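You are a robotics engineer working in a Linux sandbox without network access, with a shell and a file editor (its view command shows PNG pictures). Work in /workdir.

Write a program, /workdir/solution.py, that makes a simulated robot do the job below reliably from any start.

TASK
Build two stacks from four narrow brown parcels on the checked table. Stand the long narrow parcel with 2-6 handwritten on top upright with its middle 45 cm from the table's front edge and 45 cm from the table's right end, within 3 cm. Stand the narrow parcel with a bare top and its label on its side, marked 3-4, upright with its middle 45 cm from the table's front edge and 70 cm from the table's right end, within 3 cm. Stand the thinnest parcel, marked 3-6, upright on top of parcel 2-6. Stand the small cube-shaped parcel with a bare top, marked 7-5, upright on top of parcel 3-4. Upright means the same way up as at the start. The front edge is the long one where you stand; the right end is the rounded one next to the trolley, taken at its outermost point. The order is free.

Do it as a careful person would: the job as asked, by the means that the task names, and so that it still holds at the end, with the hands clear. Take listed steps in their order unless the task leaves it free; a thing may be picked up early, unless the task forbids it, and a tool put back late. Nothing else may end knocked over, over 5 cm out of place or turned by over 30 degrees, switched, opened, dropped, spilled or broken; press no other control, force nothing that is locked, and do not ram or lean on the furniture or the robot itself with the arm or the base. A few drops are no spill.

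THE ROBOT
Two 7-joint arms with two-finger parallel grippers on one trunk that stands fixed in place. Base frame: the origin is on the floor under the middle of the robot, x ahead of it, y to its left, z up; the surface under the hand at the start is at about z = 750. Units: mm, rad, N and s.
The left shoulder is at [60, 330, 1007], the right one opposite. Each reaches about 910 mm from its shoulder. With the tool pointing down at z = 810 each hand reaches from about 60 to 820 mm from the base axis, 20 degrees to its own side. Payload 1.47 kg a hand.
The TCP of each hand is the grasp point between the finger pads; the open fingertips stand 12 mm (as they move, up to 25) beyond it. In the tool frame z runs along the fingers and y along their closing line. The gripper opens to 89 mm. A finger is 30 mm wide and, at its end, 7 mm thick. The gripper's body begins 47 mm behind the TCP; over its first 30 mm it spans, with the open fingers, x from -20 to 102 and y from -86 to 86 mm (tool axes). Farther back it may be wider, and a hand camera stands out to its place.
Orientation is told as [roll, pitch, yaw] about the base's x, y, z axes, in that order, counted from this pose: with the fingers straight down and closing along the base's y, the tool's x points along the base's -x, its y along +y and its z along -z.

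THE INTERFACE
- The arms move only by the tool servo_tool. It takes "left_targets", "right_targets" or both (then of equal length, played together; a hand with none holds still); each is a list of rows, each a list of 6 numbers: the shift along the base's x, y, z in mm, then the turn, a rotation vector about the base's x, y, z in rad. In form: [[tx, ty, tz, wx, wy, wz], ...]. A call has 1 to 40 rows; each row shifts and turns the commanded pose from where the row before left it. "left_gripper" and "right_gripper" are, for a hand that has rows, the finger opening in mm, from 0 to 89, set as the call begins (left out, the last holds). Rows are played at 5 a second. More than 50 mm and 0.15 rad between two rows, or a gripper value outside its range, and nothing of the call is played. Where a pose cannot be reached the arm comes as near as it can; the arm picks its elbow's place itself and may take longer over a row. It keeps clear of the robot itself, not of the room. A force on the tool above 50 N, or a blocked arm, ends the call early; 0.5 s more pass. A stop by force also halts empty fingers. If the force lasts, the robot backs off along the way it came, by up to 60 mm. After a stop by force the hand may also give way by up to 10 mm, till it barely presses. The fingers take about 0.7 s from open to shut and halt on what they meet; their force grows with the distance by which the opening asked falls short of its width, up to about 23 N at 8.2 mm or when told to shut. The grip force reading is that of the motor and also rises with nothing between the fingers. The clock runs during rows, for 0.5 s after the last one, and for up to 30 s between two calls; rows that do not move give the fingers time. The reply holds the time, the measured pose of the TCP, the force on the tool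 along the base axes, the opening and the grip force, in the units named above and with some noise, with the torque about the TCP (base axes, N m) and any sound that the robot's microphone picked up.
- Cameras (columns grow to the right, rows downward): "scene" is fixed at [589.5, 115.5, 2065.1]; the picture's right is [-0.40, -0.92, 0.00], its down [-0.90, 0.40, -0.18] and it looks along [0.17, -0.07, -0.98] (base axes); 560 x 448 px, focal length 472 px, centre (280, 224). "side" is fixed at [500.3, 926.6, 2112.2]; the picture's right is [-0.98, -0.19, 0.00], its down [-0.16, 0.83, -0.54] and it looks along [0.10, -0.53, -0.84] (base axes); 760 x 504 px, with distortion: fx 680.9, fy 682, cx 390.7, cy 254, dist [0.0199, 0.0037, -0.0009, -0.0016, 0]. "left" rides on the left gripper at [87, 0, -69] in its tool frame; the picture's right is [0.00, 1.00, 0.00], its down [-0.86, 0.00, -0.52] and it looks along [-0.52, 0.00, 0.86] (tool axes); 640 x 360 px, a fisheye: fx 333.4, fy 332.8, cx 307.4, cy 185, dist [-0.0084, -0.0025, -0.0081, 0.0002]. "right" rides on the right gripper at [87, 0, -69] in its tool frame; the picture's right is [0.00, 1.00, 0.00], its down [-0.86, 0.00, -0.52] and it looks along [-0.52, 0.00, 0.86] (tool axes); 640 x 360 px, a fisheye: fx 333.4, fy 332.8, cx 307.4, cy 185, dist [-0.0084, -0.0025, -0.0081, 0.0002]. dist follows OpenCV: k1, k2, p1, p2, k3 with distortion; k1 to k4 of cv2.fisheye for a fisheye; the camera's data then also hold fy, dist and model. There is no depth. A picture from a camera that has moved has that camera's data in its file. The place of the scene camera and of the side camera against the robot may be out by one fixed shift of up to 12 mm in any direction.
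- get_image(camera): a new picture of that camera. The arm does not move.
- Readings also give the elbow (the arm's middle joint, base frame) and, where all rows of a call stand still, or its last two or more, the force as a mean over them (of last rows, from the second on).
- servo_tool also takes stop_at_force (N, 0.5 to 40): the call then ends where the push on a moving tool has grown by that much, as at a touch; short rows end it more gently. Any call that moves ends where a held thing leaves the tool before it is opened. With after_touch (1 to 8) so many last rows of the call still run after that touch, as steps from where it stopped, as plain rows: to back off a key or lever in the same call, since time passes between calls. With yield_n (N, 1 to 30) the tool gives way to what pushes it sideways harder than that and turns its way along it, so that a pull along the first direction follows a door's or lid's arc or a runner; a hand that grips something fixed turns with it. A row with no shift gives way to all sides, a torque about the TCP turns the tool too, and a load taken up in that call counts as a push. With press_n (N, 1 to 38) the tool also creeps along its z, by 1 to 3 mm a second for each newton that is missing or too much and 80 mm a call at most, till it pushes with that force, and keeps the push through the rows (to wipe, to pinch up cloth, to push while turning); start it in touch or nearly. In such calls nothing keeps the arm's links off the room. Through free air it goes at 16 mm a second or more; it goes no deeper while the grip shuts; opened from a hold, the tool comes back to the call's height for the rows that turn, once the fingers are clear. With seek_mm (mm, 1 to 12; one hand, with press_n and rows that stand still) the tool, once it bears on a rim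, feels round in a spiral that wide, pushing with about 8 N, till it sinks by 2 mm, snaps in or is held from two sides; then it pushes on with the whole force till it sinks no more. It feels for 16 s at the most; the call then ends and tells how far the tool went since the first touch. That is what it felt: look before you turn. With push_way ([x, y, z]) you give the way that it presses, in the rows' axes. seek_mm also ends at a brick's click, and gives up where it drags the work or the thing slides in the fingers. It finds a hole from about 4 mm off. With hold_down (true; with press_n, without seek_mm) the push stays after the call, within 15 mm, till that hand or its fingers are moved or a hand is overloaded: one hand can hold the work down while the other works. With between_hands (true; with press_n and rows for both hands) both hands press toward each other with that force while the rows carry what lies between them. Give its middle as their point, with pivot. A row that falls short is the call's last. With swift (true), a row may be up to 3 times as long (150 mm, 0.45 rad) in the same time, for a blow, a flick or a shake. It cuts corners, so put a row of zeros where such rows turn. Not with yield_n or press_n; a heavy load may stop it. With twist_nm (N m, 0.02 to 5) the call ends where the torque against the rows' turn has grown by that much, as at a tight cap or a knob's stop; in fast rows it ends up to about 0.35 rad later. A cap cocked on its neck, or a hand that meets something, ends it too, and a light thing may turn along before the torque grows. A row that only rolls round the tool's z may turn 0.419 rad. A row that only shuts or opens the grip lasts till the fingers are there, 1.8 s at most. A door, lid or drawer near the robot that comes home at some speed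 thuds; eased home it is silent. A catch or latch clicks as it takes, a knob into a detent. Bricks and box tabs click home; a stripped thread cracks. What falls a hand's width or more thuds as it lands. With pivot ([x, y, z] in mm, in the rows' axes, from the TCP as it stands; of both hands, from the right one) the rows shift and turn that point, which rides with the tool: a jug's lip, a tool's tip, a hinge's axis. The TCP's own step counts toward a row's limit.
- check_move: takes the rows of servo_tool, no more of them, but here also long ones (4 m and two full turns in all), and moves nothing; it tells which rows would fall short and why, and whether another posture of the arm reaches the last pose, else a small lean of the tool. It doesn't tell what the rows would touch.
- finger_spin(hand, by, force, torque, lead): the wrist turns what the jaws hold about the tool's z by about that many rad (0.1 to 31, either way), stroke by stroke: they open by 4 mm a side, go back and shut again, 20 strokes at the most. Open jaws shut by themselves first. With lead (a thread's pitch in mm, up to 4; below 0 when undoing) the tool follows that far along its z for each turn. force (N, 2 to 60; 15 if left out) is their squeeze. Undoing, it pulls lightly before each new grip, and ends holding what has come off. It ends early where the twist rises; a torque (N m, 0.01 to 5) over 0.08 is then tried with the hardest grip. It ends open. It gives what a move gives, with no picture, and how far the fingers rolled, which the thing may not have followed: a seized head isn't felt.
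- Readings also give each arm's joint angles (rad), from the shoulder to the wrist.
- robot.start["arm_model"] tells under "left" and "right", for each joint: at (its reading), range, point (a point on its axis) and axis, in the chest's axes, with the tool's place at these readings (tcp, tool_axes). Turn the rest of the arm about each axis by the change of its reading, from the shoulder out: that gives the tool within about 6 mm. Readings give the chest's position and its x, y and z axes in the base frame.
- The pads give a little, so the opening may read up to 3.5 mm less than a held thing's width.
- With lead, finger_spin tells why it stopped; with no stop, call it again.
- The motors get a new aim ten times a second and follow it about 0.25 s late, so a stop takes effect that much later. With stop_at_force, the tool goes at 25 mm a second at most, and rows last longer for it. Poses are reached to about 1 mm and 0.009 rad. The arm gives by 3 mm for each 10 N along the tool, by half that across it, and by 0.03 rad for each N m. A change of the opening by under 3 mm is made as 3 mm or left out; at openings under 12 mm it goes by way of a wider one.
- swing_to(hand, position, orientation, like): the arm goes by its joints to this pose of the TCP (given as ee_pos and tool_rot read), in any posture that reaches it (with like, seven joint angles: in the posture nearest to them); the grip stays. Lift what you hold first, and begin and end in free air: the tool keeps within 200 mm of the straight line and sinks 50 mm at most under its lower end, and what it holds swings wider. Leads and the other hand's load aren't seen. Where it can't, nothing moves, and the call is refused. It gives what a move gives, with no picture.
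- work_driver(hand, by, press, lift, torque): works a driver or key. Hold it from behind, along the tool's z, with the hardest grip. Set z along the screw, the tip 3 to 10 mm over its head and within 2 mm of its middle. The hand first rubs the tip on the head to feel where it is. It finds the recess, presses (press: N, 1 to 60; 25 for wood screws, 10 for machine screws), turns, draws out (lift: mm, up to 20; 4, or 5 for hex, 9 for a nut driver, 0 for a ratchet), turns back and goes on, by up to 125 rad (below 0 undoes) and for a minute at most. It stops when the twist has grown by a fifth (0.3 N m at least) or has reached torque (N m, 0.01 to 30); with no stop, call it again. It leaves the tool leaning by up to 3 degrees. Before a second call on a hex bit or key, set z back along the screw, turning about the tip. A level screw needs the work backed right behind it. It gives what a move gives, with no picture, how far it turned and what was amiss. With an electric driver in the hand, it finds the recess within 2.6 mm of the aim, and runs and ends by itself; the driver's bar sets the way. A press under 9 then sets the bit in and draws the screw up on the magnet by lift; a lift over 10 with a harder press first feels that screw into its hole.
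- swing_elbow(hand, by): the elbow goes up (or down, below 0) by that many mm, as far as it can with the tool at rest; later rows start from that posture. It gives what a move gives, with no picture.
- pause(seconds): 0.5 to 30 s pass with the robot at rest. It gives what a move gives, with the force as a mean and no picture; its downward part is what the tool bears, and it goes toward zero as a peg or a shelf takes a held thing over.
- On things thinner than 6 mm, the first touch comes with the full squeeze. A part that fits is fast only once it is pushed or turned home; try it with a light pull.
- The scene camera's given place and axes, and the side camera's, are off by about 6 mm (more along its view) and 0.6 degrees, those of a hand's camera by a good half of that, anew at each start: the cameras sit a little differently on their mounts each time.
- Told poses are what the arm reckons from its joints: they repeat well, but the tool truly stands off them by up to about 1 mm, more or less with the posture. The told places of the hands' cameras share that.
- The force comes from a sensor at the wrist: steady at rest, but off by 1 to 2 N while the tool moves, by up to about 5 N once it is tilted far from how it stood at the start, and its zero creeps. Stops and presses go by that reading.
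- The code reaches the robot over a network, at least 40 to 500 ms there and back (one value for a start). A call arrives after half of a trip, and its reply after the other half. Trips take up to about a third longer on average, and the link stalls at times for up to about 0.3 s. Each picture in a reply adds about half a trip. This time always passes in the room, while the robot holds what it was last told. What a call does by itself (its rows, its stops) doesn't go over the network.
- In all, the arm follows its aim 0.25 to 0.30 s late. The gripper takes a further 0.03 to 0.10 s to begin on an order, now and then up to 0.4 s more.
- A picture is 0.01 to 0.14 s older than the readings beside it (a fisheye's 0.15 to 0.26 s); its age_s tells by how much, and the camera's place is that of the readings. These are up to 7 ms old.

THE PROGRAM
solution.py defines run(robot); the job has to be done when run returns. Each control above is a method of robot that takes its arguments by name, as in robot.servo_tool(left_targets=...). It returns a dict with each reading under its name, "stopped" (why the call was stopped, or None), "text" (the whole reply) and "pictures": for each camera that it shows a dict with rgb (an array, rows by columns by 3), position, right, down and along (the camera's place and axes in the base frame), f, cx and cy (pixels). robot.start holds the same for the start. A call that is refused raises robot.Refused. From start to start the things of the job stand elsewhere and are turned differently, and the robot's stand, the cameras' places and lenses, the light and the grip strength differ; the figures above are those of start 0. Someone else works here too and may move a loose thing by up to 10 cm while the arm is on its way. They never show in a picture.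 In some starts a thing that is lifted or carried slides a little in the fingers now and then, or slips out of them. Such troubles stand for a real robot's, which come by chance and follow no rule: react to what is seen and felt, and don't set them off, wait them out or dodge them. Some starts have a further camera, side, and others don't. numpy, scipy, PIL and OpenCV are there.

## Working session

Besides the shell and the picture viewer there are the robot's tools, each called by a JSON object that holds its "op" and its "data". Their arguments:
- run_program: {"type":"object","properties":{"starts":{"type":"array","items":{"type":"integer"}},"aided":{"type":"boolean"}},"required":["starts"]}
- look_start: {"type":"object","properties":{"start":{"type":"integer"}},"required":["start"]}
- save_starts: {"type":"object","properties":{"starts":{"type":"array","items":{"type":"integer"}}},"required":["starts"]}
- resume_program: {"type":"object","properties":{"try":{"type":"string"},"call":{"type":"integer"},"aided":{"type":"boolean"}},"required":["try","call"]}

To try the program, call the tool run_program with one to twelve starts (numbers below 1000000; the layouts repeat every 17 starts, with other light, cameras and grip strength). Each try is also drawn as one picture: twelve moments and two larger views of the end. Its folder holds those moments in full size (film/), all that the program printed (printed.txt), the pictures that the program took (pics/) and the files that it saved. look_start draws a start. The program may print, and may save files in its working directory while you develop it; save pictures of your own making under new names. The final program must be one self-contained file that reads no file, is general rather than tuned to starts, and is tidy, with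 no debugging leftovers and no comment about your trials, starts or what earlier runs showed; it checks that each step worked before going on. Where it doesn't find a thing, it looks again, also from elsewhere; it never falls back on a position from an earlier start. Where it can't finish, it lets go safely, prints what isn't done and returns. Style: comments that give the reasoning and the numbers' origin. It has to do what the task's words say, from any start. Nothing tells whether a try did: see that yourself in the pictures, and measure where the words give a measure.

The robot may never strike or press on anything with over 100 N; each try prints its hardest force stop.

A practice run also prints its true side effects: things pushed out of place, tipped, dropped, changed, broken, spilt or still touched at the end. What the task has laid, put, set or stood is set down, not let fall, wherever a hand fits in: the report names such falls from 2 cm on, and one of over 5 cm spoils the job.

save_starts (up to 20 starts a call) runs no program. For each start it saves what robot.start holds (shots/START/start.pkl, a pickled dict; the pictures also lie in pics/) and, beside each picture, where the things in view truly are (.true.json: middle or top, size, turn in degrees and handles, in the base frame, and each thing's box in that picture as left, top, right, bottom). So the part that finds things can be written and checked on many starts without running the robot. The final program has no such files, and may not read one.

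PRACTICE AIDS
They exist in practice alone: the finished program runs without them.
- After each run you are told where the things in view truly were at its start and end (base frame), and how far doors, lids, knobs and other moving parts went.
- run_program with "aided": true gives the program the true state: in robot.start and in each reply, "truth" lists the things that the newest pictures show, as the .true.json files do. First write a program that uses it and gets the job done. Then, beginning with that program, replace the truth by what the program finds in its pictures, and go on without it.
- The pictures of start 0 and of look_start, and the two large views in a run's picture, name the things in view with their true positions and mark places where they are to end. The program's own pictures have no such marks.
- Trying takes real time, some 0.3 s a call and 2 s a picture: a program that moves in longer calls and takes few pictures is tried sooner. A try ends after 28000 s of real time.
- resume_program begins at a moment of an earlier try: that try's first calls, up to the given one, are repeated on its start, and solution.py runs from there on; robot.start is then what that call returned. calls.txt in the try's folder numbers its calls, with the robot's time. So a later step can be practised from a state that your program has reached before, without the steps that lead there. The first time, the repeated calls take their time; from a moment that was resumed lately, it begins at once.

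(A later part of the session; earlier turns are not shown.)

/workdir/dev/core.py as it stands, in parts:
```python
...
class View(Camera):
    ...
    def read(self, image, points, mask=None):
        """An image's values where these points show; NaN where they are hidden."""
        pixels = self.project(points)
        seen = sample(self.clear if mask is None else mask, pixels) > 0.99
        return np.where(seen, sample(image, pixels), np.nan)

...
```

```bash
cd /workdir && wc dev/core.py dev/debug.py solution.py && cat dev/core.py | sed -n 1,420p
```

```text
  1023   6276  50033 dev/core.py
    55    221   2880 dev/debug.py
  1041   6158  50522 solution.py
  2119  12655 103435 total
"""Build two stacks from four narrow parcels on the checked table.

The hand cameras measure the table's edges and fit a box to each parcel.  The program then
makes one checked move at a time, always the next one that the latest measurements call
for, so a parcel that was shifted or has slipped is simply found and taken again.

Units are mm and rad, in the robot's base frame.
"""
import itertools
from dataclasses import dataclass, replace

import cv2
import numpy as np
from scipy.spatial import cKDTree
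from scipy.spatial.transform import Rotation

# ---------------------------------------------------------------------------- the job

TABLE_Z = 750.0
# Length, width and height as the outlines show them.  The edges are rounded and the sides
# bulge, so a parcel is up to BULGE wider between the fingers.
SIZES = {"2-6": (167.0, 66.5, 120.0), "3-4": (146.0, 75.0, 120.0),
         "3-6": (120.0, 47.0, 120.0), "7-5": (91.0, 76.0, 90.0)}
BULGE = 4.0
LABEL_ON_TOP = ("2-6", "3-6")
STANDS_ON = {"3-6": "2-6", "7-5": "3-4"}
FROM_FRONT = 450.0
FROM_RIGHT_END = {"2-6": 450.0, "3-4": 700.0}
# In front, the folds of the cloth's skirt stand out nearly 40 mm from the top; either can be taken for
# the table's edge.  Measured from halfway between them, a stack is within 30 mm of both.
TO_MID_SKIRT = 22.0
# That leaves 9 mm for errors; a base further off than PLACED is set again.
PLACED = 5.0
# A load this far off its base's middle is still a third of the way to that base's side.
CENTRED = 12.0

# -------------------------------------------------------------------------- the robot

OPEN = 89.0
SHOULDERS = {"left": np.array([60.0, 330.0, 1007.0]), "right": np.array([60.0, -330.0, 1007.0])}
SIDE = {"left": 1, "right": -1}
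TOOL_AT_ZERO = np.diag([-1.0, 1.0, -1.0])
# The stacks are only in reach with the fingers leaning forward.  From 20 degrees on the camera
# also looks about straight down; the more lean, the shallower the grip.
LEANS = np.radians([*np.arange(20, 48, 2.5), 15, 10, 5, 0])
# From this height over a parcel's top its outline is in the picture and the fingers are clear.
HOVER = 45.0
# Carrying height: room for a parcel to slide, and no fall to speak of if it slips out.
LIFT = 28.0
# An empty hand travels 70 mm over the taller stack.
TRANSIT_Z = TABLE_Z + 240 + 70
# Poses of the left hand as (x, y, z, heading, lean); the right hand mirrors them.  In each pair of
# lookouts the first shows the front edge and the front row, the second the right end and the stacks.
PARKED = (440, 350, 1130, 0, 0.35)
LOOKOUTS = (((560, 190, 1150, 0, 0.35), (690, 230, 1150, 0, 0.70)),
            ((500, 380, 1170, -0.3, 0.45), (660, 400, 1150, -0.3, 0.70)),
            ((520, 160, 1200, 0.3, 0.50), (640, 170, 1180, 0.3, 0.75)))
# The least contrast across a parcel's outline (see outline_fit): half of what clean cardboard
# gives, and less for a held parcel, which shows only a short piece of its outline.
GOOD_FIT = 0.65
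HELD_FIT = 0.55


# --------------------------------------------------------------------------- geometry

def turn_z(angle):
    """Rotation matrices about z, for one angle or an array of them."""
    c, s = np.cos(angle), np.sin(angle)
    m = np.zeros(np.shape(angle) + (3, 3))
    m[..., 0, 0], m[..., 0, 1], m[..., 1, 0], m[..., 1, 1], m[..., 2, 2] = c, -s, s, c, 1
    return m


def wrap(angle, period=2 * np.pi):
    return (angle + period / 2) % period - period / 2


def ramp(x, zero, one):
    """A soft threshold: 0 at `zero`, 1 at `one`."""
    return np.clip((x - zero) / (one - zero), 0, 1).astype(np.float32)


def climb(score, start, steps, halvings):
    """Maximise `score`, which rates many parameter rows at once, by a pattern search."""
    x = np.array(start, float)
    choices = [(0, -step, step) if step else (0,) for step in steps]
    offsets = np.array(list(itertools.product(*choices)), float)
    for _ in range(halvings + 1):
        for _ in range(12):
            values = score(x + offsets)
            best = int(np.argmax(values))
            x += offsets[best]
            if best == 0:
                break
        offsets /= 2
    return x, float(values[best])


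def unit_edges():
    """Points on the 12 edges of a unit box, each with its edge's direction and two faces."""
    eye = np.eye(3)
    rows = []
    for axis, i, j in itertools.product(range(3), (-1, 1), (-1, 1)):
        a, b = i * eye[(axis + 1) % 3], j * eye[(axis + 2) % 3]
        # The very corners are left out: they are dented.
        rows += [(a + b + t * eye[axis], eye[axis], a, b) for t in np.linspace(-0.85, 0.85, 10)]
    rows = np.array(rows)
    return rows[:, 0], rows[:, 1], rows[:, 2:]


EDGE_POINTS, EDGE_ALONG, EDGE_FACES = unit_edges()
CORNERS = np.array(list(itertools.product((-1, 1), repeat=3)), float)
WIREFRAME = np.vstack([CORNERS, EDGE_POINTS])


@dataclass(frozen=True)
class Box:
    """A parcel: the middle of its underside, the direction of its length, and how well it fits."""
    size: tuple
    x: float
    y: float
    z: float
    yaw: float
    fit: float = 0.0

    @property
    def xy(self):
        return np.array([self.x, self.y])

    @property
    def top(self):
        return self.z + self.size[2]

    def points(self, unit):
        """Base-frame points for coordinates that run from -1 to 1 along the box's axes."""
        local = np.asarray(unit) * self.size / 2
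        return local @ turn_z(self.yaw).T + [self.x, self.y, self.z + self.size[2] / 2]

    def distance(self, points):
        """How far points lie outside the box; below zero inside it."""
        beyond = np.abs((points - self.points([0, 0, 0])) @ turn_z(self.yaw)) - np.array(self.size) / 2
        return np.linalg.norm(np.maximum(beyond, 0), axis=-1) + np.minimum(beyond.max(-1), 0)

    def carried(self, a, b):
        """The box after the hand that holds it has gone from pose a to pose b."""
        x, y, z = turn_z(b[3] - a[3]) @ ([self.x, self.y, self.z] - a[:3]) + b[:3]
        return replace(self, x=x, y=y, z=z, yaw=self.yaw + b[3] - a[3])

    def offset(self, other):
        return float(np.linalg.norm(self.xy - other.xy))

    def agrees(self, other, within):
        """Whether two measurements differ by less than so many mm, and hundredths of a radian."""
        turn = abs(wrap(self.yaw - other.yaw, np.pi))
        return self.z == other.z and max(self.offset(other), 100 * turn) < within

    def gap(self, other):
        """The space between two boxes; below zero where they overlap."""
        probe = np.vstack([WIREFRAME, WIREFRAME * 0.5])
        return min(self.distance(other.points(probe)).min(), other.distance(self.points(probe)).min())


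@dataclass(frozen=True)
class Table:
    """Table coordinates: distance from the front edge and from the right end."""
    corner: np.ndarray
    yaw: float

    def to_base(self, local):
        return self.corner + np.asarray(local) @ turn_z(self.yaw)[:2, :2].T

    def to_local(self, xy):
        return (xy - self.corner) @ turn_z(self.yaw)[:2, :2]

    def holds(self, xy, margin):
        """Whether places lie on the table, whose round end falls back 125 mm to the corners."""
        back, left = np.moveaxis(self.to_local(xy), -1, 0)
        return (back > margin) & (left > margin + 125 * (back / 490 - 1) ** 2)


# ----------------------------------------------------------------------------- seeing

def sample(image, pixels):
    """Interpolate an image at an array of (column, row) places; zero outside it."""
    flat = pixels.reshape(-1, 2).astype(np.float32)
    rows = np.concatenate([flat, np.zeros((-len(flat) % 1024 + 1024, 2), np.float32)]).reshape(-1, 1024, 2)
    values = cv2.remap(image, rows, None, cv2.INTER_LINEAR).reshape((-1,) + image.shape[2:])
    return values[:len(flat)].reshape(pixels.shape[:-1] + image.shape[2:])


def table_grid(step, xs, ys):
    x, y = np.meshgrid(np.arange(*xs, step), np.arange(*ys, step), indexing="ij")
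    return np.stack([x, y, np.full(x.shape, TABLE_Z)], -1).astype(float)


CELL = 5
GRID = table_grid(CELL, (250, 1100), (-700, 750))


@dataclass(frozen=True)
class Shot:
    """A hand camera's picture with the state of that hand."""
    picture: dict
    tcp: np.ndarray
    axes: np.ndarray
    opening: float

    def from_tool(self, points):
        return points @ self.axes.T + self.tcp


class Camera:
    """OpenCV's fisheye model; `shift` corrects the told place, in the camera's own axes."""

    def __init__(self, picture, shift=np.zeros(3)):
        self.axes = np.array([picture[key] for key in ("right", "down", "along")], float)
        self.position = np.array(picture["position"], float) + shift @ self.axes
        self.focal = np.array([picture["f"], picture["fy"]])
        self.centre = np.array([picture["cx"], picture["cy"]])
        self.bend = np.r_[picture["dist"][::-1], 1]

    def project(self, points):
        q = (points - self.position) @ self.axes.T
        r = np.hypot(q[..., 0], q[..., 1]) + 1e-9
        angle = np.arctan2(r, q[..., 2])
        # The polynomial only holds within the picture, up to about 1.3 rad.
        radius = angle * np.polyval(self.bend, np.minimum(angle, 1.3) ** 2)
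        return q[..., :2] * (radius / r)[..., None] * self.focal + self.centre


def camera_shift(shots):
    """Find how a camera sits on its mount from the outline of its own open fingers.

    The widest parcel leaves only 4 mm on each side between the fingers, which is about as
    much as the camera's told place is off.  Over several pictures only the fingers stay dark.
    """
    light = np.max([shot.picture["rgb"].max(2) for shot in shots], 0).astype(np.float32)
    shot = shots[-1]
    camera = Camera(shot.picture)
    # A finger is 30 mm wide and 7 mm thick; its rounded tip shows 10.5 mm beyond the TCP.
    finger = np.array([[15, 8.5, -20], [15, 7, 10.5], [15, 0, 10.5], [-15, 0, 10.5], [-15, 0, -15]])
    points, ahead = [], []
    for side in (-1, 1):
        corners = shot.from_tool((finger + [0, shot.opening / 2, 0]) * [1, side, 1])[::side]
        for a, b, count in zip(corners, corners[1:], (12, 4, 12, 12)[::side]):
            points.append(a + np.linspace(0.15, 0.85, count)[:, None] * (b - a))
            ahead.append(points[-1] + 0.01 * (b - a))
    points, ahead = np.concatenate(points), np.concatenate(ahead)
    tangent = camera.project(ahead) - camera.project(points)
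    outward = tangent[:, ::-1] * [-1, 1] / np.linalg.norm(tangent, axis=1, keepdims=True)
    black = np.median(sample(light, camera.project(points) - 10 * outward))
    lit = ramp(light, 1.1 * black, 3 * black)

    shift = np.zeros(3)
    for blur in (6, 3, 1.5):
        soft = cv2.GaussianBlur(lit, (0, 0), blur / 1.5)

        def contrast(shifts):
            pixels = camera.project(points - (shifts @ camera.axes)[:, None])
            return (sample(soft, pixels + blur * outward) - sample(soft, pixels - blur * outward)).mean(1)

        shift, _ = climb(contrast, shift, [blur / 3] * 3, 2)
    return shift


def cloth_white(shots):
    """The colour of the cloth's white checks in this camera and this light."""
    area = table_grid(CELL, (450, 950), (-350, 450)).reshape(-1, 3)
    colours = np.concatenate([sample(cv2.GaussianBlur(shot.picture["rgb"].astype(np.float32), (0, 0), 1),
                                     Camera(shot.picture).project(area)) for shot in shots])
    colours = colours[colours.min(1) > 0] + 4
    colours = colours[colours.min(1) > np.median(colours.min(1))]
    # The white checks are a quarter of the cloth: the least green half of its brighter half.
    paleness = colours[:, 0] * colours[:, 2] / colours[:, 1] ** 2
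    low, high = np.percentile(paleness, [72, 88])
    return np.median(colours[(paleness >= low) & (paleness <= high)], 0)


class View(Camera):
    """A picture sorted into green cloth, blue, cardboard and labels; white checks are none of them."""

    def __init__(self, shot, white, shift):
        super().__init__(shot.picture, shift)
        smooth = cv2.GaussianBlur(shot.picture["rgb"].astype(np.float32), (0, 0), 0.8)
        colour = np.log((smooth + 4) / white)
        # Log ratios to green don't change with shade.  As (red, blue), the green checks have
        # (-0.3 to -1, -0.2), cardboard (0.2, -0.5), tape (0.05, -0.8), stains (0, -0.35).
        red, blue = colour[..., 0] - colour[..., 1], colour[..., 2] - colour[..., 1]
        self.green = ramp(red, -0.04, -0.16)
        self.card = ramp(red - 0.25 * blue, 0.10, 0.22)
        self.blue = ramp(blue, 0.15, 0.30)
        self.backdrop = np.maximum(self.green, self.blue)
        # Where the fingers and their knuckles are not in the way.
        self.clear = np.ones(red.shape, np.float32)
        for side in (-1, 1):
            for half, middle in (([17, 8, 35], [0, 6.5, -21]), ([21, 20, 14], [0, 18, -32])):
                part = (CORNERS * half + middle + [0, shot.opening / 2, 0]) * [1, side, 1]
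                self.paint(self.clear, shot.from_tool(part), 0)
        # White checks are 1.3 times as bright as the green ones near them, a label about twice.
        cloth, light = self.green * self.clear, smooth[..., 1]
        nearby = (cv2.blur(light * cloth, (121, 121)) + 0.01 * white[1]) / (cv2.blur(cloth, (121, 121)) + 0.01)
        self.parcel = np.maximum(self.card, ramp(light / nearby, 1.45, 1.75) * (1 - self.backdrop))
        self.soft = {blur: cv2.GaussianBlur(self.parcel - self.backdrop, (0, 0), blur / 2) for blur in (10, 5, 3)}

    def paint(self, mask, points, value):
        return cv2.fillConvexPoly(mask, cv2.convexHull(self.project(points).round().astype(np.int32)), value)

    def clear_of(self, boxes):
        mask = self.clear.copy()
        for box in boxes:
            self.paint(mask, box.points(WIREFRAME), 0)
        return mask

    def masks_for(self, box, others):
        """Where a box's inside can be told, and where its background: not where other boxes show."""
        def far(box):
            return np.linalg.norm(box.points([0, 0, 0]) - self.position)

        outside = self.clear_of(others)
        inside = self.paint(outside.copy(), box.points(WIREFRAME), 1)
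        return inside * self.clear_of([other for other in others if far(other) < far(box)]), outside

    def read(self, image, points, mask=None):
        """An image's values where these points show; NaN where they are hidden."""
        pixels = self.project(points)
        seen = sample(self.clear if mask is None else mask, pixels) > 0.99
        return np.where(seen, sample(image, pixels), np.nan)

    def outline(self, size, poses, blur, masks):
        """For boxes at many (x, y, z, yaw): the contrast summed along the outline, the length
        of the outline where the masks let it be told, and its whole length in the picture."""
        half = np.array(size) / 2
        turn = turn_z(poses[:, 3])
        middle = poses[:, :3] + [0, 0, half[2]]
        rays = EDGE_POINTS * half - np.einsum("ni,nij->nj", self.position - middle, turn)[:, None]
        # An edge belongs to the outline where just one of its two faces is turned to the camera.
        facing = np.einsum("nki,kfi->nkf", rays, EDGE_FACES) < 0
        n, k = np.nonzero(facing[..., 0] != facing[..., 1])
        outward = np.cross(rays[n, k], EDGE_ALONG[k])
        across, far = np.linalg.norm(outward, axis=1), np.linalg.norm(rays[n, k], axis=1)
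        outward *= (np.sign((outward * EDGE_POINTS[k]).sum(1)) / across * blur * far / self.focal[0])[:, None]
        local = EDGE_POINTS[k] * half + np.array([-outward, outward])
        pixels = self.project(np.einsum("nij,snj->sni", turn[n], local) + middle[n])
        length = (EDGE_ALONG[k] @ half) * across / far ** 2
        told = length * np.minimum(*map(sample, masks, pixels))
        whole = length * sample(self.clear, pixels).min(0)
        inside, outside = sample(self.soft[blur], pixels)
        return [np.bincount(n, values, len(poses)) for values in (told * (inside - outside), told, whole)]


def outline_fit(size, poses, views, masks, blur):
    """Mean contrast across the outlines: about 1.3 for a parcel on the cloth, 0 for nothing.

    Masked parts count as none in the first mean, so that a search gains nothing by moving an
    edge onto them; the second mean leaves them out.  The 0.2 discounts very short outlines.
    """
    contrast, told, whole = np.sum([v.outline(size, poses, blur, m) for v, m in zip(views, masks)], 0)
    return contrast / (whole + 0.2), contrast / (told + 0.2)


def share(colour, points, views):
    """How much of these points shows in a colour, such as "green", over all views."""
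    values = np.concatenate([view.read(getattr(view, colour), points) for view in views])
    return np.nansum(values) / max(np.isfinite(values).sum(), 1)


def refine(box, views, others=(), free=(1, 1, 0, 1)):
    """Move a box until its outline lies on the parcel's, leaving out what overlaps `others`.

    `free` says what may change: its place along its length and across it, its height, its yaw.
    """
    masks = [view.masks_for(box, others) for view in views]
    start, change, axes = np.array([box.x, box.y, box.z, box.yaw]), np.zeros(4), np.eye(4)
    axes[:3, :3] = turn_z(box.yaw).T
    for blur, halvings in ((10, 1), (5, 1), (3, 2)):
        steps = np.array([1, 1, 1, 0.015]) * free * blur / 2
        change, _ = climb(lambda changes: outline_fit(box.size, start + changes @ axes, views, masks, blur)[0],
                          change, steps, halvings)
    pose = start + change @ axes
    contrast = outline_fit(box.size, pose[None], views, masks, 3)[1][0]
    # No cloth shows through a real parcel; a quarter of it undoes a good contrast.
    box = Box(box.size, *pose)
    return replace(box, fit=contrast - 4 * share("green", box.points(0.75 * WIREFRAME), views))


def search(box, shifts, view, others, free):
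    """Refine a box from whichever of these shifts, in its own axes, fits best."""
    poses = np.c_[shifts @ turn_z(box.yaw).T + [box.x, box.y, box.z], np.full(len(shifts), box.yaw)]
    fits, _ = outline_fit(box.size, poses, [view], [view.masks_for(box, others)], 10)
    return refine(Box(box.size, *poses[np.argmax(fits)]), [view], others, free)


def find_standing(box, view, others):
    """Fit a parcel near a box.  Its sides fit all along its length, so its end is searched for."""
    shifts = [(along, across, 0) for along in range(-60, 61, 3) for across in range(-9, 10, 3)]
    return search(box, np.array(shifts), view, others, (1, 1, 0, 1))


def find_hanging(box, view, others):
    """Fit a held parcel that may have slid down; the lower it hangs, the narrower it looks."""
    return search(box, np.outer(range(-4, 46), [0, 0, -1]), view, others, (1, 0, 1, 0))


def footprints(views, z, height):
    """Cells of GRID over which no view sees cloth at any level from z up to that height."""
    solid = np.full(GRID.shape[:2], np.nan, np.float32)
    for view, level in itertools.product(views, (8, height / 2, height - 8)):
        solid = np.fmin(solid, 1 - view.read(view.backdrop, GRID + [0, 0, z + level - TABLE_Z]))
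    return np.nan_to_num(solid, nan=0.4)


def candidates(views, size, z, allowed, count):
    """The likeliest places for a box of this size that stands at height z, each refined."""
    solid = footprints(views, z, size[2])
    span = int(np.hypot(*size[:2]) / 2 / CELL) + 5
    cells = np.stack(np.meshgrid(*[np.arange(-span, span + 1) * CELL] * 2, indexing="ij"), -1)
    yaws = np.radians(np.arange(0, 180, 7.5))
    scores = []
    for yaw in yaws:
        # A footprint is solid inside, with cloth in a ring around it.
```

```bash
cd /workdir && cat dev/core.py | sed -n 420,860p
```

```text
        # A footprint is solid inside, with cloth in a ring around it.
        beyond = (np.abs(cells @ turn_z(yaw)[:2, :2]) - np.array(size[:2]) / 2).max(-1)
        inside, ring = ramp(beyond, 0, -CELL), ramp(beyond, 0, CELL) * (beyond < 18)
        scores.append(cv2.filter2D(solid, -1, inside / inside.sum() - ring / ring.sum()))
    best, turn = np.where(allowed, np.max(scores, 0), 0), np.argmax(scores, 0)
    found = []
    while len(found) < count and best.max() > 0.35:
        cell = np.unravel_index(np.argmax(best), best.shape)
        # The footprint is too coarse to tell the length of a nearly square parcel from its width.
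        turns = (0, np.pi / 2) if size[0] < 1.3 * size[1] else (0,)
        boxes = [refine(Box(size, *GRID[cell][:2], z, yaws[turn[cell]] + by), views) for by in turns]
        found.append(max(boxes, key=lambda box: box.fit))
        best[np.linalg.norm(GRID - GRID[cell], axis=-1) < 70] = 0
    return found


def find_parcels(views, table, last_seen):
    """The parcels that stand upright on the table or on their base, by name."""
    # The front part of the table, as far back as the stacks; the stock stands behind it.
    front = table.holds(GRID[..., :2], 20) & (table.to_local(GRID[..., :2])[..., 0] < FROM_FRONT + 100)
    on_table = {name: candidates(views, size, TABLE_Z, front, 4) for name, size in SIZES.items()}
    for name, box in last_seen.items():
        if box.z == TABLE_Z:
            on_table[name].append(refine(box, views, [b for other, b in last_seen.items() if other != name]))

    def is_likely(name, box):
        top = box.points([(u, v, 1) for u in np.linspace(-0.7, 0.7, 9) for v in np.linspace(-0.6, 0.6, 5)])
        return box.fit > GOOD_FIT and (share("card", top, views) < 0.5) == (name in LABEL_ON_TOP)

    def explanations(load, base):
        """A base and its load may each stand on the table or be missing, or they are stacked."""
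        singles = [[{}] + [{name: box} for box in on_table[name] if is_likely(name, box)] for name in (load, base)]
        yield from ({**one, **other} for one, other in itertools.product(*singles))
        for below in sorted(on_table[base], key=lambda box: -box.fit)[:3]:
            over = np.linalg.norm(GRID[..., :2] - below.xy, axis=-1) < 60
            for rider in candidates(views, SIZES[load], below.top, over, 1):
                rider = refine(rider, views, [below])
                if is_likely(load, rider):
                    yield {base: refine(below, views, [rider]), load: rider}

    # The whole that fits best, of those in which no two boxes overlap by more than their errors.
    wholes = [{**one, **other} for one, other in itertools.product(*itertools.starmap(explanations, STANDS_ON.items()))]
    found = next(whole for whole in sorted(wholes, key=lambda whole: -sum(box.fit for box in whole.values()))
                 if all(a.gap(b) > -8 for a, b in itertools.combinations(whole.values(), 2)))
    for name in found:
        found[name] = refine(found[name], views, [box for other, box in found.items() if other != name])
    return {name: box for name, box in found.items() if box.fit > GOOD_FIT}


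def find_clutter(views, table, parcels):
    """Points that are taken up by things other than the parcels of the job."""
    masks = [view.clear_of([replace(box, size=tuple(np.add(box.size, 12))) for box in parcels]) for view in views]
    standing = table.holds(GRID[..., :2], 35)
    points = [[[0, 0, -1000]]]
    for level in range(20, 200, 20):
        cells = GRID + [0, 0, level]
        cloth = np.array([v.read(v.green * (1 - v.blue), cells, m) for v, m in zip(views, masks)])
        colour = np.array([v.read(v.card + v.blue, cells, m) for v, m in zip(views, masks)])
        standing &= (np.isfinite(cloth).sum(0) >= 2) & ~(cloth > 0.5).any(0)
        solid = (standing & (colour > 0.5).any(0)).astype(np.uint8)
        points.append(cells[cv2.morphologyEx(solid, cv2.MORPH_OPEN, np.ones((3, 3), np.uint8)) > 0])
    return np.concatenate(points)


def cloth_edge(views, curve, inward, starts, steps):
    """Fit curve(parameters) to where the green cloth ends; the cloth lies towards `inward`."""
    def contrast(rows, band):
        depths = np.linspace(0.15, 1, 6)[:, None] * band * inward
        line = np.array([curve(*row) for row in rows])[:, :, None]
        step = np.array([v.read(v.green, line + depths) - v.read(v.green, line - depths) for v in views])
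        return np.nansum(step, (0, 2, 3)) / (np.isfinite(step).sum((0, 2, 3)) + 60)

    # The first band is two checks wide, so that the checks' own borders cancel.
    best = starts[np.argmax(contrast(starts, 70))]
    for band in (40, 15, 6):
        best, fit = climb(lambda rows: contrast(rows, band), best, np.array(steps) * band / 4, 2)
    return best, fit


def find_table(views):
    """Measure the front edge and the right end, seen from above so that the skirt is hidden."""
    ys = np.arange(-300, 450, 10.0)
    (front, slope), front_fit = cloth_edge(
        views, lambda x, slope: np.c_[x + slope * ys, ys, np.full(ys.shape, TABLE_Z)], np.array([1, 0, 0]),
        np.array([(x, 0) for x in range(200, 600, 10)]), (1, 0.003))
    # Near its outermost point the round end is a parabola; its radius is about a metre.
    xs = front + np.arange(200, 700, 8.0)
    (end, middle, _), end_fit = cloth_edge(
        views, lambda y, x, bend: np.c_[xs, y + bend * (xs - x) ** 2, np.full(xs.shape, TABLE_Z)], np.array([0, 1, 0]),
        np.array([(y, front + 490, 5e-4) for y in range(-800, -300, 10)]), (1, 4, 1e-5))
    if min(front_fit, end_fit) < 0.2:
        return None
    yaw = -np.arctan(slope)
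    back = turn_z(yaw)[:2, 0]
    outermost = np.array([middle, end])
    return Table(outermost - back * ((outermost - [front, 0]) @ back), yaw)


# ----------------------------------------------------------------------------- moving
#
# A pose is (x, y, z, heading, lean).  The fingers lean from straight down towards the
# heading and close across it; the camera is on the side they lean to.

def tool_axes(poses):
    c, s = np.cos(poses[..., 4]), np.sin(poses[..., 4])
    m = np.zeros(c.shape + (3, 3))
    m[..., 0, 0], m[..., 0, 2], m[..., 1, 1], m[..., 2, 0], m[..., 2, 2] = c, s, -1, s, -c
    return turn_z(poses[..., 3]) @ m


def in_reach(hand, poses):
    """Whether the arm is neither stretched nor folded up at these poses.

    By the arm model the wrist lies 247 mm behind the TCP and 76 mm off the tool's axis,
    and upper arm and forearm together are 653 mm long.
    """
    ahead = tool_axes(poses)[..., 2]
    arm = poses[..., :3] - 247 * ahead - SHOULDERS[hand]
    span = np.hypot((arm * ahead).sum(-1), np.linalg.norm(np.cross(arm, ahead), axis=-1) - 76)
    return (span > 215) & (span < 643)


def raised(pose, by):
    return pose + [0, 0, by, 0, 0]


def above(hand, pose, z):
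    """The pose raised to z, and drawn back against its heading as far as the reach demands."""
    high = np.r_[pose[:2], max(z, pose[2]), pose[3:]]
    back = high - np.outer(range(0, 300, 10), [np.cos(pose[3]), np.sin(pose[3]), 0, 0, 0])
    return back[np.argmax(in_reach(hand, back))]


def mirrored(hand, pose):
    """A pose of the left hand, for either hand."""
    return np.array(pose) * [1, SIDE[hand], 1, SIDE[hand], 1]


def travel(a, b):
    """The way between two poses in mm; a radian counts as 250, so 35 mm keep to a row's 0.15 rad."""
    return max(np.linalg.norm(b[:3] - a[:3]), 250 * np.linalg.norm(b[3:] - a[3:]), 1e-6)


def between(a, b, step):
    """Poses after a, up to b, that are at most `step` apart."""
    return np.linspace(a, b, int(np.ceil(travel(a, b) / step)) + 1)[1:]


def track(poses, step):
    return np.vstack([poses[:1]] + [between(a, b, step) for a, b in zip(poses, poses[1:])])


def hand_points(opening):
    """Points on the outside of the fingers, the knuckles and the body, in the tool's frame."""
    finger = [(x, opening / 2 + y, z) for x in (-16, 0, 16)
              for y, z in ((8, 13), (10, -10), (17, -29), (30, -42))]
    body = [(x, y, z) for x, z in ((-20, -47), (20, -47), (60, -47), (102, -47), (-30, -77), (-45, -120), (-45, -160))
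            for y in (0, 22, 43, 65, 86)]
    half = np.array(finger + body, float)
    return np.vstack([half, half * [1, -1, 1]])


class Trouble(Exception):
    """A step didn't work as planned; the message says what was seen or felt."""


class Arms:
    """Turns poses into servo rows and keeps the latest readings."""

    def __init__(self, robot):
        self.robot = robot
        self.reply = robot.start
        # Rows count from the commanded pose, which the readings only follow to about 1 mm.
        self.aim = {hand: self.frame(hand) for hand in SIDE}

    def frame(self, hand):
        turn = Rotation.from_euler("xyz", self.reply[hand + "_tool_rot"]).as_matrix()
        return np.array(self.reply[hand + "_ee_pos"], float), turn @ TOOL_AT_ZERO

    def pose(self, hand):
        tcp, axes = self.aim[hand]
        # The last joint's stop lies towards the robot, a little to the hand's own side.
        middle = -0.35 * SIDE[hand]
        heading = middle + wrap(np.arctan2(axes[0, 1], -axes[1, 1]) - middle)
        return np.r_[tcp, heading, np.arctan2(axes[2, 0], -axes[2, 2])]

    def opening(self, hand):
        return self.reply[hand + "_width"]

    def rows(self, hand, poses):
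        tcp, axes = self.aim[hand]
        places, turns = np.vstack([tcp, poses[:, :3]]), np.concatenate([[axes], tool_axes(poses)])
        spins = Rotation.from_matrix(turns[1:] @ turns[:-1].transpose(0, 2, 1)).as_rotvec()
        return np.hstack([np.diff(places, axis=0), spins]).tolist()

    def play(self, paths, **options):
        """Play equally long lists of poses, one for each hand; say why it stopped, if it did."""
        for first in range(0, len(next(iter(paths.values()))), 40):
            parts = {hand: path[first:first + 40] for hand, path in paths.items()}
            targets = {hand + "_targets": self.rows(hand, part) for hand, part in parts.items()}
            self.reply = self.robot.servo_tool(**targets, **options)
            for hand, part in parts.items():
                self.aim[hand] = self.frame(hand) if self.reply["stopped"] else (part[-1, :3], tool_axes(part[-1]))
            if self.reply["stopped"]:
                return self.reply["stopped"]
        return None

    def go(self, routes, step=35, **options):
        """Move hands through their poses in free air, `step` mm a row."""
        paths = {hand: track([self.pose(hand)] + list(route), step)[1:] for hand, route in routes.items()}
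        # A last row at rest lets the arm settle: a picture is up to 0.26 s old.
        length = max(map(len, paths.values())) + 1
        paths = {hand: np.pad(path, ((0, length - len(path)), (0, 0)), "edge") for hand, path in paths.items()}
        stopped = self.play(paths, **options)
        if stopped:
            raise Trouble(stopped)
        for hand in paths:
            if np.linalg.norm(self.frame(hand)[0] - self.aim[hand][0]) > 8:
                self.aim[hand] = self.frame(hand)
                raise Trouble(f"the {hand} hand didn't reach its pose")

    def feel(self, hand, pose):
        """Move slowly to a pose; say whether something was touched on the way.

        4 N is more than any of the parcels weighs, and than the sensor's error in motion.
        """
        return self.play({hand: between(self.pose(hand), pose, 5)}, stop_at_force=4) is not None

    def grip(self, hand, opening):
        self.play({hand: np.array([self.pose(hand)] * 3)}, **{hand + "_gripper": opening})

    def can_go(self, hand, poses):
        rows = self.rows(hand, track([self.pose(hand)] + poses, 150)[1:])
        try:
            return "short" not in self.robot.check_move(**{hand + "_targets": rows})["text"]
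        except self.robot.Refused:
            return False

    def shot(self, hand, reply):
        return Shot(reply["pictures"][hand], *self.frame(hand), self.opening(hand))

    def shoot(self, hand):
        return self.shot(hand, self.robot.get_image(camera=hand))


# --------------------------------------------------------------------------- planning

@dataclass(frozen=True)
class Grasp:
    """A hold across a parcel's width, over its middle, with the TCP `depth` below its top."""
    hand: str
    lean: float
    depth: float
    opening: float

    def pose(self, box):
        return np.array([box.x, box.y, box.top - self.depth, box.yaw, self.lean])

    def hover(self, box):
        return raised(self.pose(box), self.depth + HOVER)

    def held(self, size, pose):
        return Box(size, pose[0], pose[1], pose[2] + self.depth - size[2], pose[3])


@dataclass(frozen=True)
class Move:
    """One parcel's way from `box` to `target`; each leg is a list of the hand's poses."""
    name: str
    grasp: Grasp
    box: Box
    legs: list
    target: Box


@dataclass(frozen=True)
class Scene:
    """What stands where, and the moves that are possible from there."""
    table: Table
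    clutter: cKDTree
    parcels: dict

    def with_parcel(self, name, box):
        return replace(self, parcels={**self.parcels, name: box})

    def others(self, name):
        return [box for other, box in self.parcels.items() if other != name]

    def goal(self, name):
        if name in STANDS_ON:
            base = self.parcels[STANDS_ON[name]]
            return Box(SIZES[name], base.x, base.y, base.top, wrap(base.yaw, np.pi))
        place = self.table.to_base([FROM_FRONT - TO_MID_SKIRT, FROM_RIGHT_END[name]])
        return Box(SIZES[name], *place, TABLE_Z, self.table.yaw)

    def is_due(self, name):
        """Whether a parcel's place is ready for it: a load has to wait for its base."""
        return name in self.parcels and (name not in STANDS_ON or self.is_done(STANDS_ON[name]))

    def is_done(self, name):
        if not self.is_due(name):
            return False
        box, goal = self.parcels[name], self.goal(name)
        return box.z == goal.z and box.offset(goal) < (CENTRED if name in STANDS_ON else PLACED)

    def clearance(self, name, grasp, poses, loaded):
        """The least distance, up to 50 mm, from the hand and any load in it to other things."""
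        size = SIZES[name]
        hand = hand_points(size[1] + BULGE if loaded else grasp.opening)
        points = np.einsum("nij,kj->nki", tool_axes(poses), hand)
        if loaded:
            underside = grasp.held(size, np.zeros(5)).points(WIREFRAME[WIREFRAME[:, 2] == -1])
            points = np.hstack([points, np.einsum("nij,kj->nki", turn_z(poses[:, 3]), underside)])
        points = (points + poses[:, None, :3]).reshape(-1, 3)
        to_clutter = self.clutter.query(points, distance_upper_bound=50)[0].min()
        return min([50, to_clutter] + [box.distance(points).min() - BULGE / 2 for box in self.others(name)])

    def grasps(self, name, target):
        """Grasps that reach the parcel and the target and touch nothing else, best first.

        Each comes with the parcel's box, whose yaw is then the hand's heading.
        """
        box = self.parcels[name]
        openings = sorted({OPEN} | {min(OPEN, box.size[1] + BULGE + play) for play in (12, 6)}, reverse=True)
        for hand in sorted(SIDE, key=lambda hand: -SIDE[hand] * (box.y + target.y)):
            outward = np.arctan2(*(box.xy - SHOULDERS[hand][:2])[::-1])
            turn = wrap(box.yaw - outward, np.pi)
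            # Up to 2 rad to either side of straight outward, the wrist is well off its stops.
            headings = [outward + by for by in (turn, turn - np.pi * np.sign(turn)) if abs(by) < 2]
            for heading, lean in itertools.product(headings, LEANS):
                start = replace(box, yaw=heading)
                # The body's lower edge, 47 mm behind the TCP and 20 mm off the axis, stays 5 mm over the top.
                deepest = Grasp(hand, lean, 47 * np.cos(lean) - 20 * np.sin(lean) - 5, OPEN)
                ends = [deepest.pose(start), deepest.pose(target)]
                if not in_reach(hand, np.array(ends + [deepest.hover(start), raised(ends[1], LIFT + 15)])).all():
                    continue
                for depth, opening in itertools.product(np.arange(deepest.depth, 10, -4), openings):
                    grasp = Grasp(hand, lean, depth, opening)
                    if self.clearance(name, grasp, np.array([grasp.pose(start), grasp.pose(target)]), False) > 3:
                        yield grasp, start
                        break

    def level_way(self, name, grasp, start, end):
        """The shortest way on one level, with a corner if need be, that keeps off other things."""
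        wanted = min(25, self.clearance(name, grasp, np.array([start, end]), True) - 1)
        ways = [[start, end]]
        for angle, length in itertools.product(start[3] + np.radians(range(0, 360, 30)), range(50, 351, 50)):
            corner = start + [length * np.cos(angle), length * np.sin(angle), 0, 0, 0]
            ways += [[start, corner, end], [start, corner, np.r_[corner[:3], end[3:]], end]]
        for way in sorted(ways, key=lambda way: sum(map(travel, way, way[1:]))):
            poses = track(way, 15)
            if (wanted > 0 and in_reach(grasp.hand, poses).all() and self.table.holds(poses[:, :2], 50).all()
                    and self.clearance(name, grasp, poses, True) >= wanted):
                return way[1:]
        return None

    def legs(self, name, grasp, box, target):
        """The carry from the lifted parcel to over the target, or None.

        A parcel travels low, where a slip does no harm.  A load climbs only beside its base,
        with room enough around it to be taken up again should it fall.
        """
        start, end = raised(grasp.pose(box), LIFT), raised(grasp.pose(target), LIFT)
        if target.z <= box.z:
            way = self.level_way(name, grasp, start, np.r_[end[:2], start[2], end[3:]])
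            if way:
                return [way]
        else:
            across = turn_z(target.yaw)[:, 1]
            for side in sorted((1, -1), key=lambda side: -side * (start[:3] - end[:3]) @ across):
                for apart in range(90, 191, 10):
                    beside = np.r_[end[:3] + side * apart * across, end[3:]]
                    foot = np.r_[beside[:2], start[2], end[3:]]
                    if self.clearance(name, grasp, track([foot, beside], 15), True) > 40:
                        way = in_reach(grasp.hand, beside) and self.level_way(name, grasp, start, foot)
                        if way and self.clearance(name, grasp, track([beside, end], 15), True) > 15:
                            return [way, [beside], [end]]
                        break
        # With no way round, it goes over the other things.
        for height in range(40, 281, 40):
            way = [raised(start, height), np.r_[end[:2], start[2] + height, end[3:]]]
            poses = track(way, 15)
            if (way[1][2] >= end[2] and in_reach(grasp.hand, poses).all()
                    and self.clearance(name, grasp, poses, True) > 22):
                return [way[:1], way[1:]]
        return None

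    def moves(self, name, target):
        """Ways to bring a parcel to a target, best first."""
        if all(target.gap(box) > 5 for box in self.others(name) if box.top > target.z):
            for grasp, box in itertools.islice(self.grasps(name, target), 10):
                legs = self.legs(name, grasp, box, target)
                if legs:
                    yield Move(name, grasp, box, legs, target)

    def moves_aside(self, name):
        """Moves to the nearest free places that leave room for a hand beside the parcel."""
        box = self.parcels[name]
        keep_off = self.others(name) + [self.goal(base) for base in FROM_RIGHT_END]
        spots = [Box(box.size, *self.table.to_base(local), TABLE_Z, self.table.yaw)
                 for local in itertools.product(range(140, 421, 40), range(200, 901, 50))]
        free = (spot for spot in sorted(spots, key=box.offset)
                if spot.offset(box) > 30 and all(spot.gap(other) > 70 for other in keep_off)
                and self.clutter.query(spot.points(WIREFRAME))[0].min() > 70)
        for spot in itertools.islice(free, 3):
            yield from self.moves(name, spot)

    def futures(self, detours, can_do=lambda move: True, last=None):
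        """The scenes that can be reached with so many moves aside, each with the first move to it."""
        bare = [name for name, box in self.parcels.items()
                if not any(other.z == box.top and other.offset(box) < 80 for other in self.others(name))]
        options = [(self.moves(name, self.goal(name)), detours) for name in SIZES
                   if name in bare and self.is_due(name) and not self.is_done(name)]
        options += [(self.moves_aside(name), detours - 1) for name in sorted(bare, key=self.is_done)
                    if detours and name != last]
        for moves, detours_left in options:
            move = next(filter(can_do, moves), None)
            if move:
                after = self.with_parcel(move.name, move.target)
                yield move, after
                yield from ((move, later) for _, later in after.futures(detours_left, last=move.name))

    def next_move(self, can_do):
        """The first move of the sequence that gets the most done with the fewest detours, or None."""
        most = sum(STANDS_ON.get(name, name) in self.parcels for name in self.parcels)
        best, done = None, sum(map(self.is_done, SIZES))
        futures = (future for detours in range(4) for future in itertools.islice(self.futures(detours, can_do), 100))
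        for move, scene in futures if done < most else ():
            if sum(map(scene.is_done, SIZES)) > done:
                best, done = move, sum(map(scene.is_done, SIZES))
            if done == most:
                break
        return best


# ------------------------------------------------------------------------------ doing

class Job:
    def __init__(self, robot):
        self.arms = Arms(robot)
        self.first_shots = {hand: self.arms.shot(hand, robot.start) for hand in SIDE}
```

```bash
cd /workdir && cat dev/core.py | sed -n 860,1400p; cat dev/debug.py
```

```text
        self.first_shots = {hand: self.arms.shot(hand, robot.start) for hand in SIDE}
        self.calibration = {}
        self.scene = Scene(None, None, {})

    def view(self, hand):
        return View(self.arms.shoot(hand), *self.calibration[hand])

    def survey(self):
        """Find the table and all parcels, looking from further places while one is missing."""
        views, table, parcels = [], self.scene.table, {}
        for lookouts in LOOKOUTS:
            shots = {hand: [] for hand in SIDE}
            for pose in lookouts:
                self.arms.go({hand: self.route(hand, mirrored(hand, pose)) for hand in SIDE},
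                             left_gripper=OPEN, right_gripper=OPEN)
                for hand in SIDE:
                    shots[hand].append(self.arms.shoot(hand))
            for hand in SIDE:
                if hand not in self.calibration:
                    shift = camera_shift([self.first_shots[hand]] + shots[hand])
                    self.calibration[hand] = cloth_white(shots[hand]), shift
                views += [View(shot, *self.calibration[hand]) for shot in shots[hand]]
            table = table or find_table(views)
            if table:
                parcels = find_parcels(views, table, self.scene.parcels)
                if len(parcels) == len(SIZES):
                    break
        if not table:
            raise Trouble("the table's edges don't show")
        # A look from close by is the more exact one, so it stands where the survey agrees with it.
        for name, box in self.scene.parcels.items():
            if name in parcels and box.agrees(parcels[name], 7):
                parcels[name] = box
        self.scene = Scene(table, cKDTree(find_clutter(views, table, parcels.values())), parcels)

    def look_at(self, view, name, expected, hiding=()):
        """Measure a parcel from close by; it has to be about where it is expected."""
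        seen = find_standing(expected, view, hiding or self.scene.others(name))
        if seen.fit < GOOD_FIT or not seen.agrees(expected, 15):
            raise Trouble(f"parcel {name} isn't where it was expected")
        return seen

    def route(self, hand, pose):
        """The way of an empty hand: up, over everything on the table, and down."""
        return [above(hand, self.arms.pose(hand), TRANSIT_Z), above(hand, pose, TRANSIT_Z), pose]

    def can_do(self, move):
        """Ask the robot whether its arm can follow a move."""
        grasp, grip = move.grasp, move.grasp.pose(move.box)
        poses = self.route(grasp.hand, grasp.hover(move.box)) + [grip, raised(grip, LIFT)]
        return self.arms.can_go(grasp.hand, poses + sum(move.legs, []) + [grasp.pose(move.target)])

    def holds(self, move):
        """The opening tells; 6 mm cover the pads' give and a parcel's uneven sides."""
        return abs(self.arms.opening(move.grasp.hand) - move.box.size[1] - BULGE / 2) < 6

    def take(self, move):
        """Aim from just above the parcel until two looks agree, then feel down and grip."""
        name, grasp, box, hand, arms = move.name, move.grasp, move.box, move.grasp.hand, self.arms
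        arms.go({each: self.route(each, grasp.hover(box) if each == hand else mirrored(each, PARKED)) for each in SIDE})
        for _ in range(4):
            aimed, box = box, self.look_at(self.view(hand), name, box)
            if box.agrees(aimed, 3):
                break
            arms.go({hand: [grasp.hover(box)]}, 10)
        else:
            raise Trouble(f"parcel {name} doesn't keep still")
        # The fingertips reach up to 25 mm beyond the TCP.
        arms.go({hand: [raised(grasp.pose(box), grasp.depth + 32)]}, 10, **{hand + "_gripper": grasp.opening})
        if arms.feel(hand, grasp.pose(box)) and arms.pose(hand)[2] > grasp.pose(box)[2] + 5:
            raise Trouble(f"the fingers touched something on their way down to parcel {name}")
        arms.grip(hand, 0)
        # The carried parcel is compared with how it looks now, which cancels the camera's errors.
        gripped = refine(box, [self.view(hand)], self.scene.others(name), free=(0, 1, 1, 1))
        if not self.holds(move) or gripped.fit < HELD_FIT:
            arms.grip(hand, grasp.opening)
            raise Trouble(f"parcel {name} isn't squarely between the fingers")
        return gripped

    def carry(self, move, gripped, stops):
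        """Lift the parcel and carry it for as long as it hangs well; note where each leg begins."""
        name, hand, arms = move.name, move.grasp.hand, self.arms
        start, slide = arms.pose(hand), 0.0
        legs = [[raised(start, LIFT)]] + move.legs
        for number, leg in enumerate(legs, 1):
            stops.append(arms.pose(hand))
            arms.go({hand: [raised(pose, slide) for pose in leg]}, 20)
            if not self.holds(move):
                raise Trouble(f"parcel {name} has slipped out")
            if number == len(legs):
                return
            view, expected = self.view(hand), gripped.carried(start, arms.pose(hand))
            seen = find_hanging(expected, view, self.scene.others(name))
            slide = max(0.0, expected.z - seen.z)
            # The pads reach 16 mm or more below the TCP, so this leaves them 20 mm to hold on to.
            if seen.fit < HELD_FIT or slide > move.grasp.depth - 4:
                print(f"Parcel {name} has slid in the fingers; setting it down for a new grip")
                return
            if number == len(legs) - 1 and move.target.z > TABLE_Z and seen.offset(move.target) < 200:
                self.look_at(view, STANDS_ON[name], self.scene.parcels[STANDS_ON[name]], [seen])

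    def set_down(self, move):
        """Lower the held parcel until what is under it bears it, and let go."""
        grasp, hand, arms = move.grasp, move.grasp.hand, self.arms
        box = grasp.held(move.box.size, arms.pose(hand))
        under = [other.top for other in self.scene.others(move.name) if other.offset(box) < other.size[1] / 2]
        box = replace(box, z=max([TABLE_Z] + under))
        rest = grasp.pose(box)
        # A parcel that hung 50 mm lower than it was gripped would have left the fingers.
        if arms.pose(hand)[2] > rest[2] + 60:
            arms.go({hand: [raised(rest, 50)]}, 15)
        if not arms.feel(hand, raised(rest, -15)):
            raise Trouble(f"nothing bears parcel {move.name}")
        arms.grip(hand, grasp.opening)
        return box

    def make(self, move):
        """Take a parcel, carry it, set it down and see where it stands."""
        hand, arms, stops = move.grasp.hand, self.arms, []
        gripped = self.take(move)
        try:
            self.carry(move, gripped, stops)
            box = self.set_down(move)
        except Trouble:
            # Never open in the air: go back to where the last leg began, and down from there.
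            if self.holds(move):
                arms.go({hand: [raised(arms.pose(hand), 15), stops[-1]]}, 15)
                self.set_down(move)
            arms.grip(hand, move.grasp.opening)
            raise
        arms.go({hand: [above(hand, arms.pose(hand), box.top + 90)]}, 20)
        if move.grasp.opening < OPEN:
            arms.grip(hand, OPEN)
        self.scene = self.scene.with_parcel(move.name, self.look_at(self.view(hand), move.name, box))

    def run(self):
        """Make one move after the other; look everything over first, after any trouble, and last."""
        in_doubt, moved = True, False
        for _ in range(30):
            try:
                if in_doubt:
                    self.survey()
                    in_doubt = moved = False
                move = self.scene.next_move(self.can_do)
                if move:
                    moved = True
                    self.make(move)
                elif moved:
                    in_doubt = True
                else:
                    break
            except Trouble as trouble:
                print(f"Looking again: {trouble}")
                in_doubt = True
        try:
            self.arms.go({hand: self.route(hand, mirrored(hand, PARKED)) for hand in SIDE})
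        except Trouble as trouble:
            print(f"The hands aren't parked: {trouble}")
        missing = [name for name in SIZES if in_doubt or not self.scene.is_done(name)]
        print("Not seen in place: parcel " + ", ".join(missing) if missing else "Both stacks stand in place.")


def run(robot):
    Job(robot).run()


# ======================= development only =======================
import pickle as _pickle, time as _time, traceback as _tb
_LOG=[]; _TXT=[]
def _d(*a): _TXT.append(' '.join(str(x) for x in a))
def _b(b): return f"({b.x:.1f},{b.y:.1f},{b.z:.1f},{np.degrees(b.yaw):.1f} f{b.fit:.2f} h{b.size[2]:.0f})"
_NOM={'2-6':(170,70,120),'3-4':(149,79,120),'3-6':(122,48,120),'7-5':(94,81,90)}
_TR={}
def _note(r):
    for t in r.get('truth') or []:
        for k,v in _NOM.items():
            if t['name']=='parcel' and sorted(t['size'])==sorted(v): _TR[k]=t
def _t(n):
    t=_TR.get(n)
    return f"true {t['centre'][:2]} z{t['foot_top_z'][0]} yaw{t['yaw']} tilt{t['tilt']}" if t else ''
class _Rec:
    def __init__(s,robot): s.r=robot; s.start=robot.start; _LOG.append(('start',{},robot.start)); _note(robot.start); s.Refused=robot.Refused
    def __getattr__(s,n):
        f=getattr(s.r,n)
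        def call(**kw):
            r=f(**kw); _LOG.append((n,kw,r)); _note(r)
            if n=='servo_tool':
                hs=[h for h in('left','right') if h+'_targets' in kw]
                _d(f"  #{len(_LOG)-1} {r['clock']:.1f}",*[f"{h[0]} n{len(kw[h+'_targets'])} {r[h+'_ee_pos']} F{r[h+'_force']} w{r[h+'_width']}" for h in hs],(r['stopped'] or '')[:90],*[f'{k}={v}' for k,v in r.items() if 'sound' in k or 'heard' in k])
            if n=='check_move' and 'short' in r['text']: _d('  CHECK',r['text'][:200])
            return r
        return call
def _wrap(cls,name,after):
    f=getattr(cls,name)
    def g(self,*a,**k):
        t=_time.process_time()
        try: r=f(self,*a,**k)
        except Trouble as e: _d('TROUBLE in',name,e); raise
        after(self,a,r,_time.process_time()-t); return r
    setattr(cls,name,g)
def _sv(s,a,r,t):
    s0=s; s=s.scene
    _d(f'SURVEY cpu{t:.1f} corner',s.table.corner.round(1),round(s.table.yaw,4),'clutter',s.clutter.n,{h:c[1].round(1).tolist() for h,c in s0.calibration.items()})
    for n in SIZES: _d('   ',n,_b(s.parcels[n]) if n in s.parcels else None,_t(n))
_wrap(Job,'survey',_sv)
_wrap(Job,'look_at',lambda s,a,r,t:_d('LOOK',a[1],_b(r),_t(a[1])))
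_rh=find_hanging
def find_hanging(box,view,others):
    r=_rh(box,view,others); n=[k for k in SIZES if SIZES[k]==box.size][0]
    _d('INHAND',n,f'slide {box.z-r.z:.1f}',_b(r),_t(n)); return r
_wrap(Job,'take',lambda s,a,r,t:_d('GRIPPED',a[0].name,_b(r),_t(a[0].name)))
for _n in('carry','set_down'): _wrap(Job,_n,lambda *a:None)
_wrap(Scene,'next_move',lambda s,a,r,t:_d(f'PLAN cpu{t:.1f}',r and (r.name,r.grasp.hand,f'lean{np.degrees(r.grasp.lean):.0f} d{r.grasp.depth:.0f} o{r.grasp.opening}',[[np.round(p[:3]).astype(int).tolist() for p in l] for l in r.legs])))
_run=run
def run(robot):
    try: _run(_Rec(robot))
    except Exception: _d(_tb.format_exc()); raise
    finally:
        _pickle.dump(_LOG,open('log.pkl','wb')); open('debug.txt','w').write('\n'.join(_TXT)+'\n')
```

```bash
cd /workdir && cat dev/core.py dev/debug.py > solution.py && python -c "import ast;ast.parse(open('solution.py').read())" && echo ok
```

```text
ok
```

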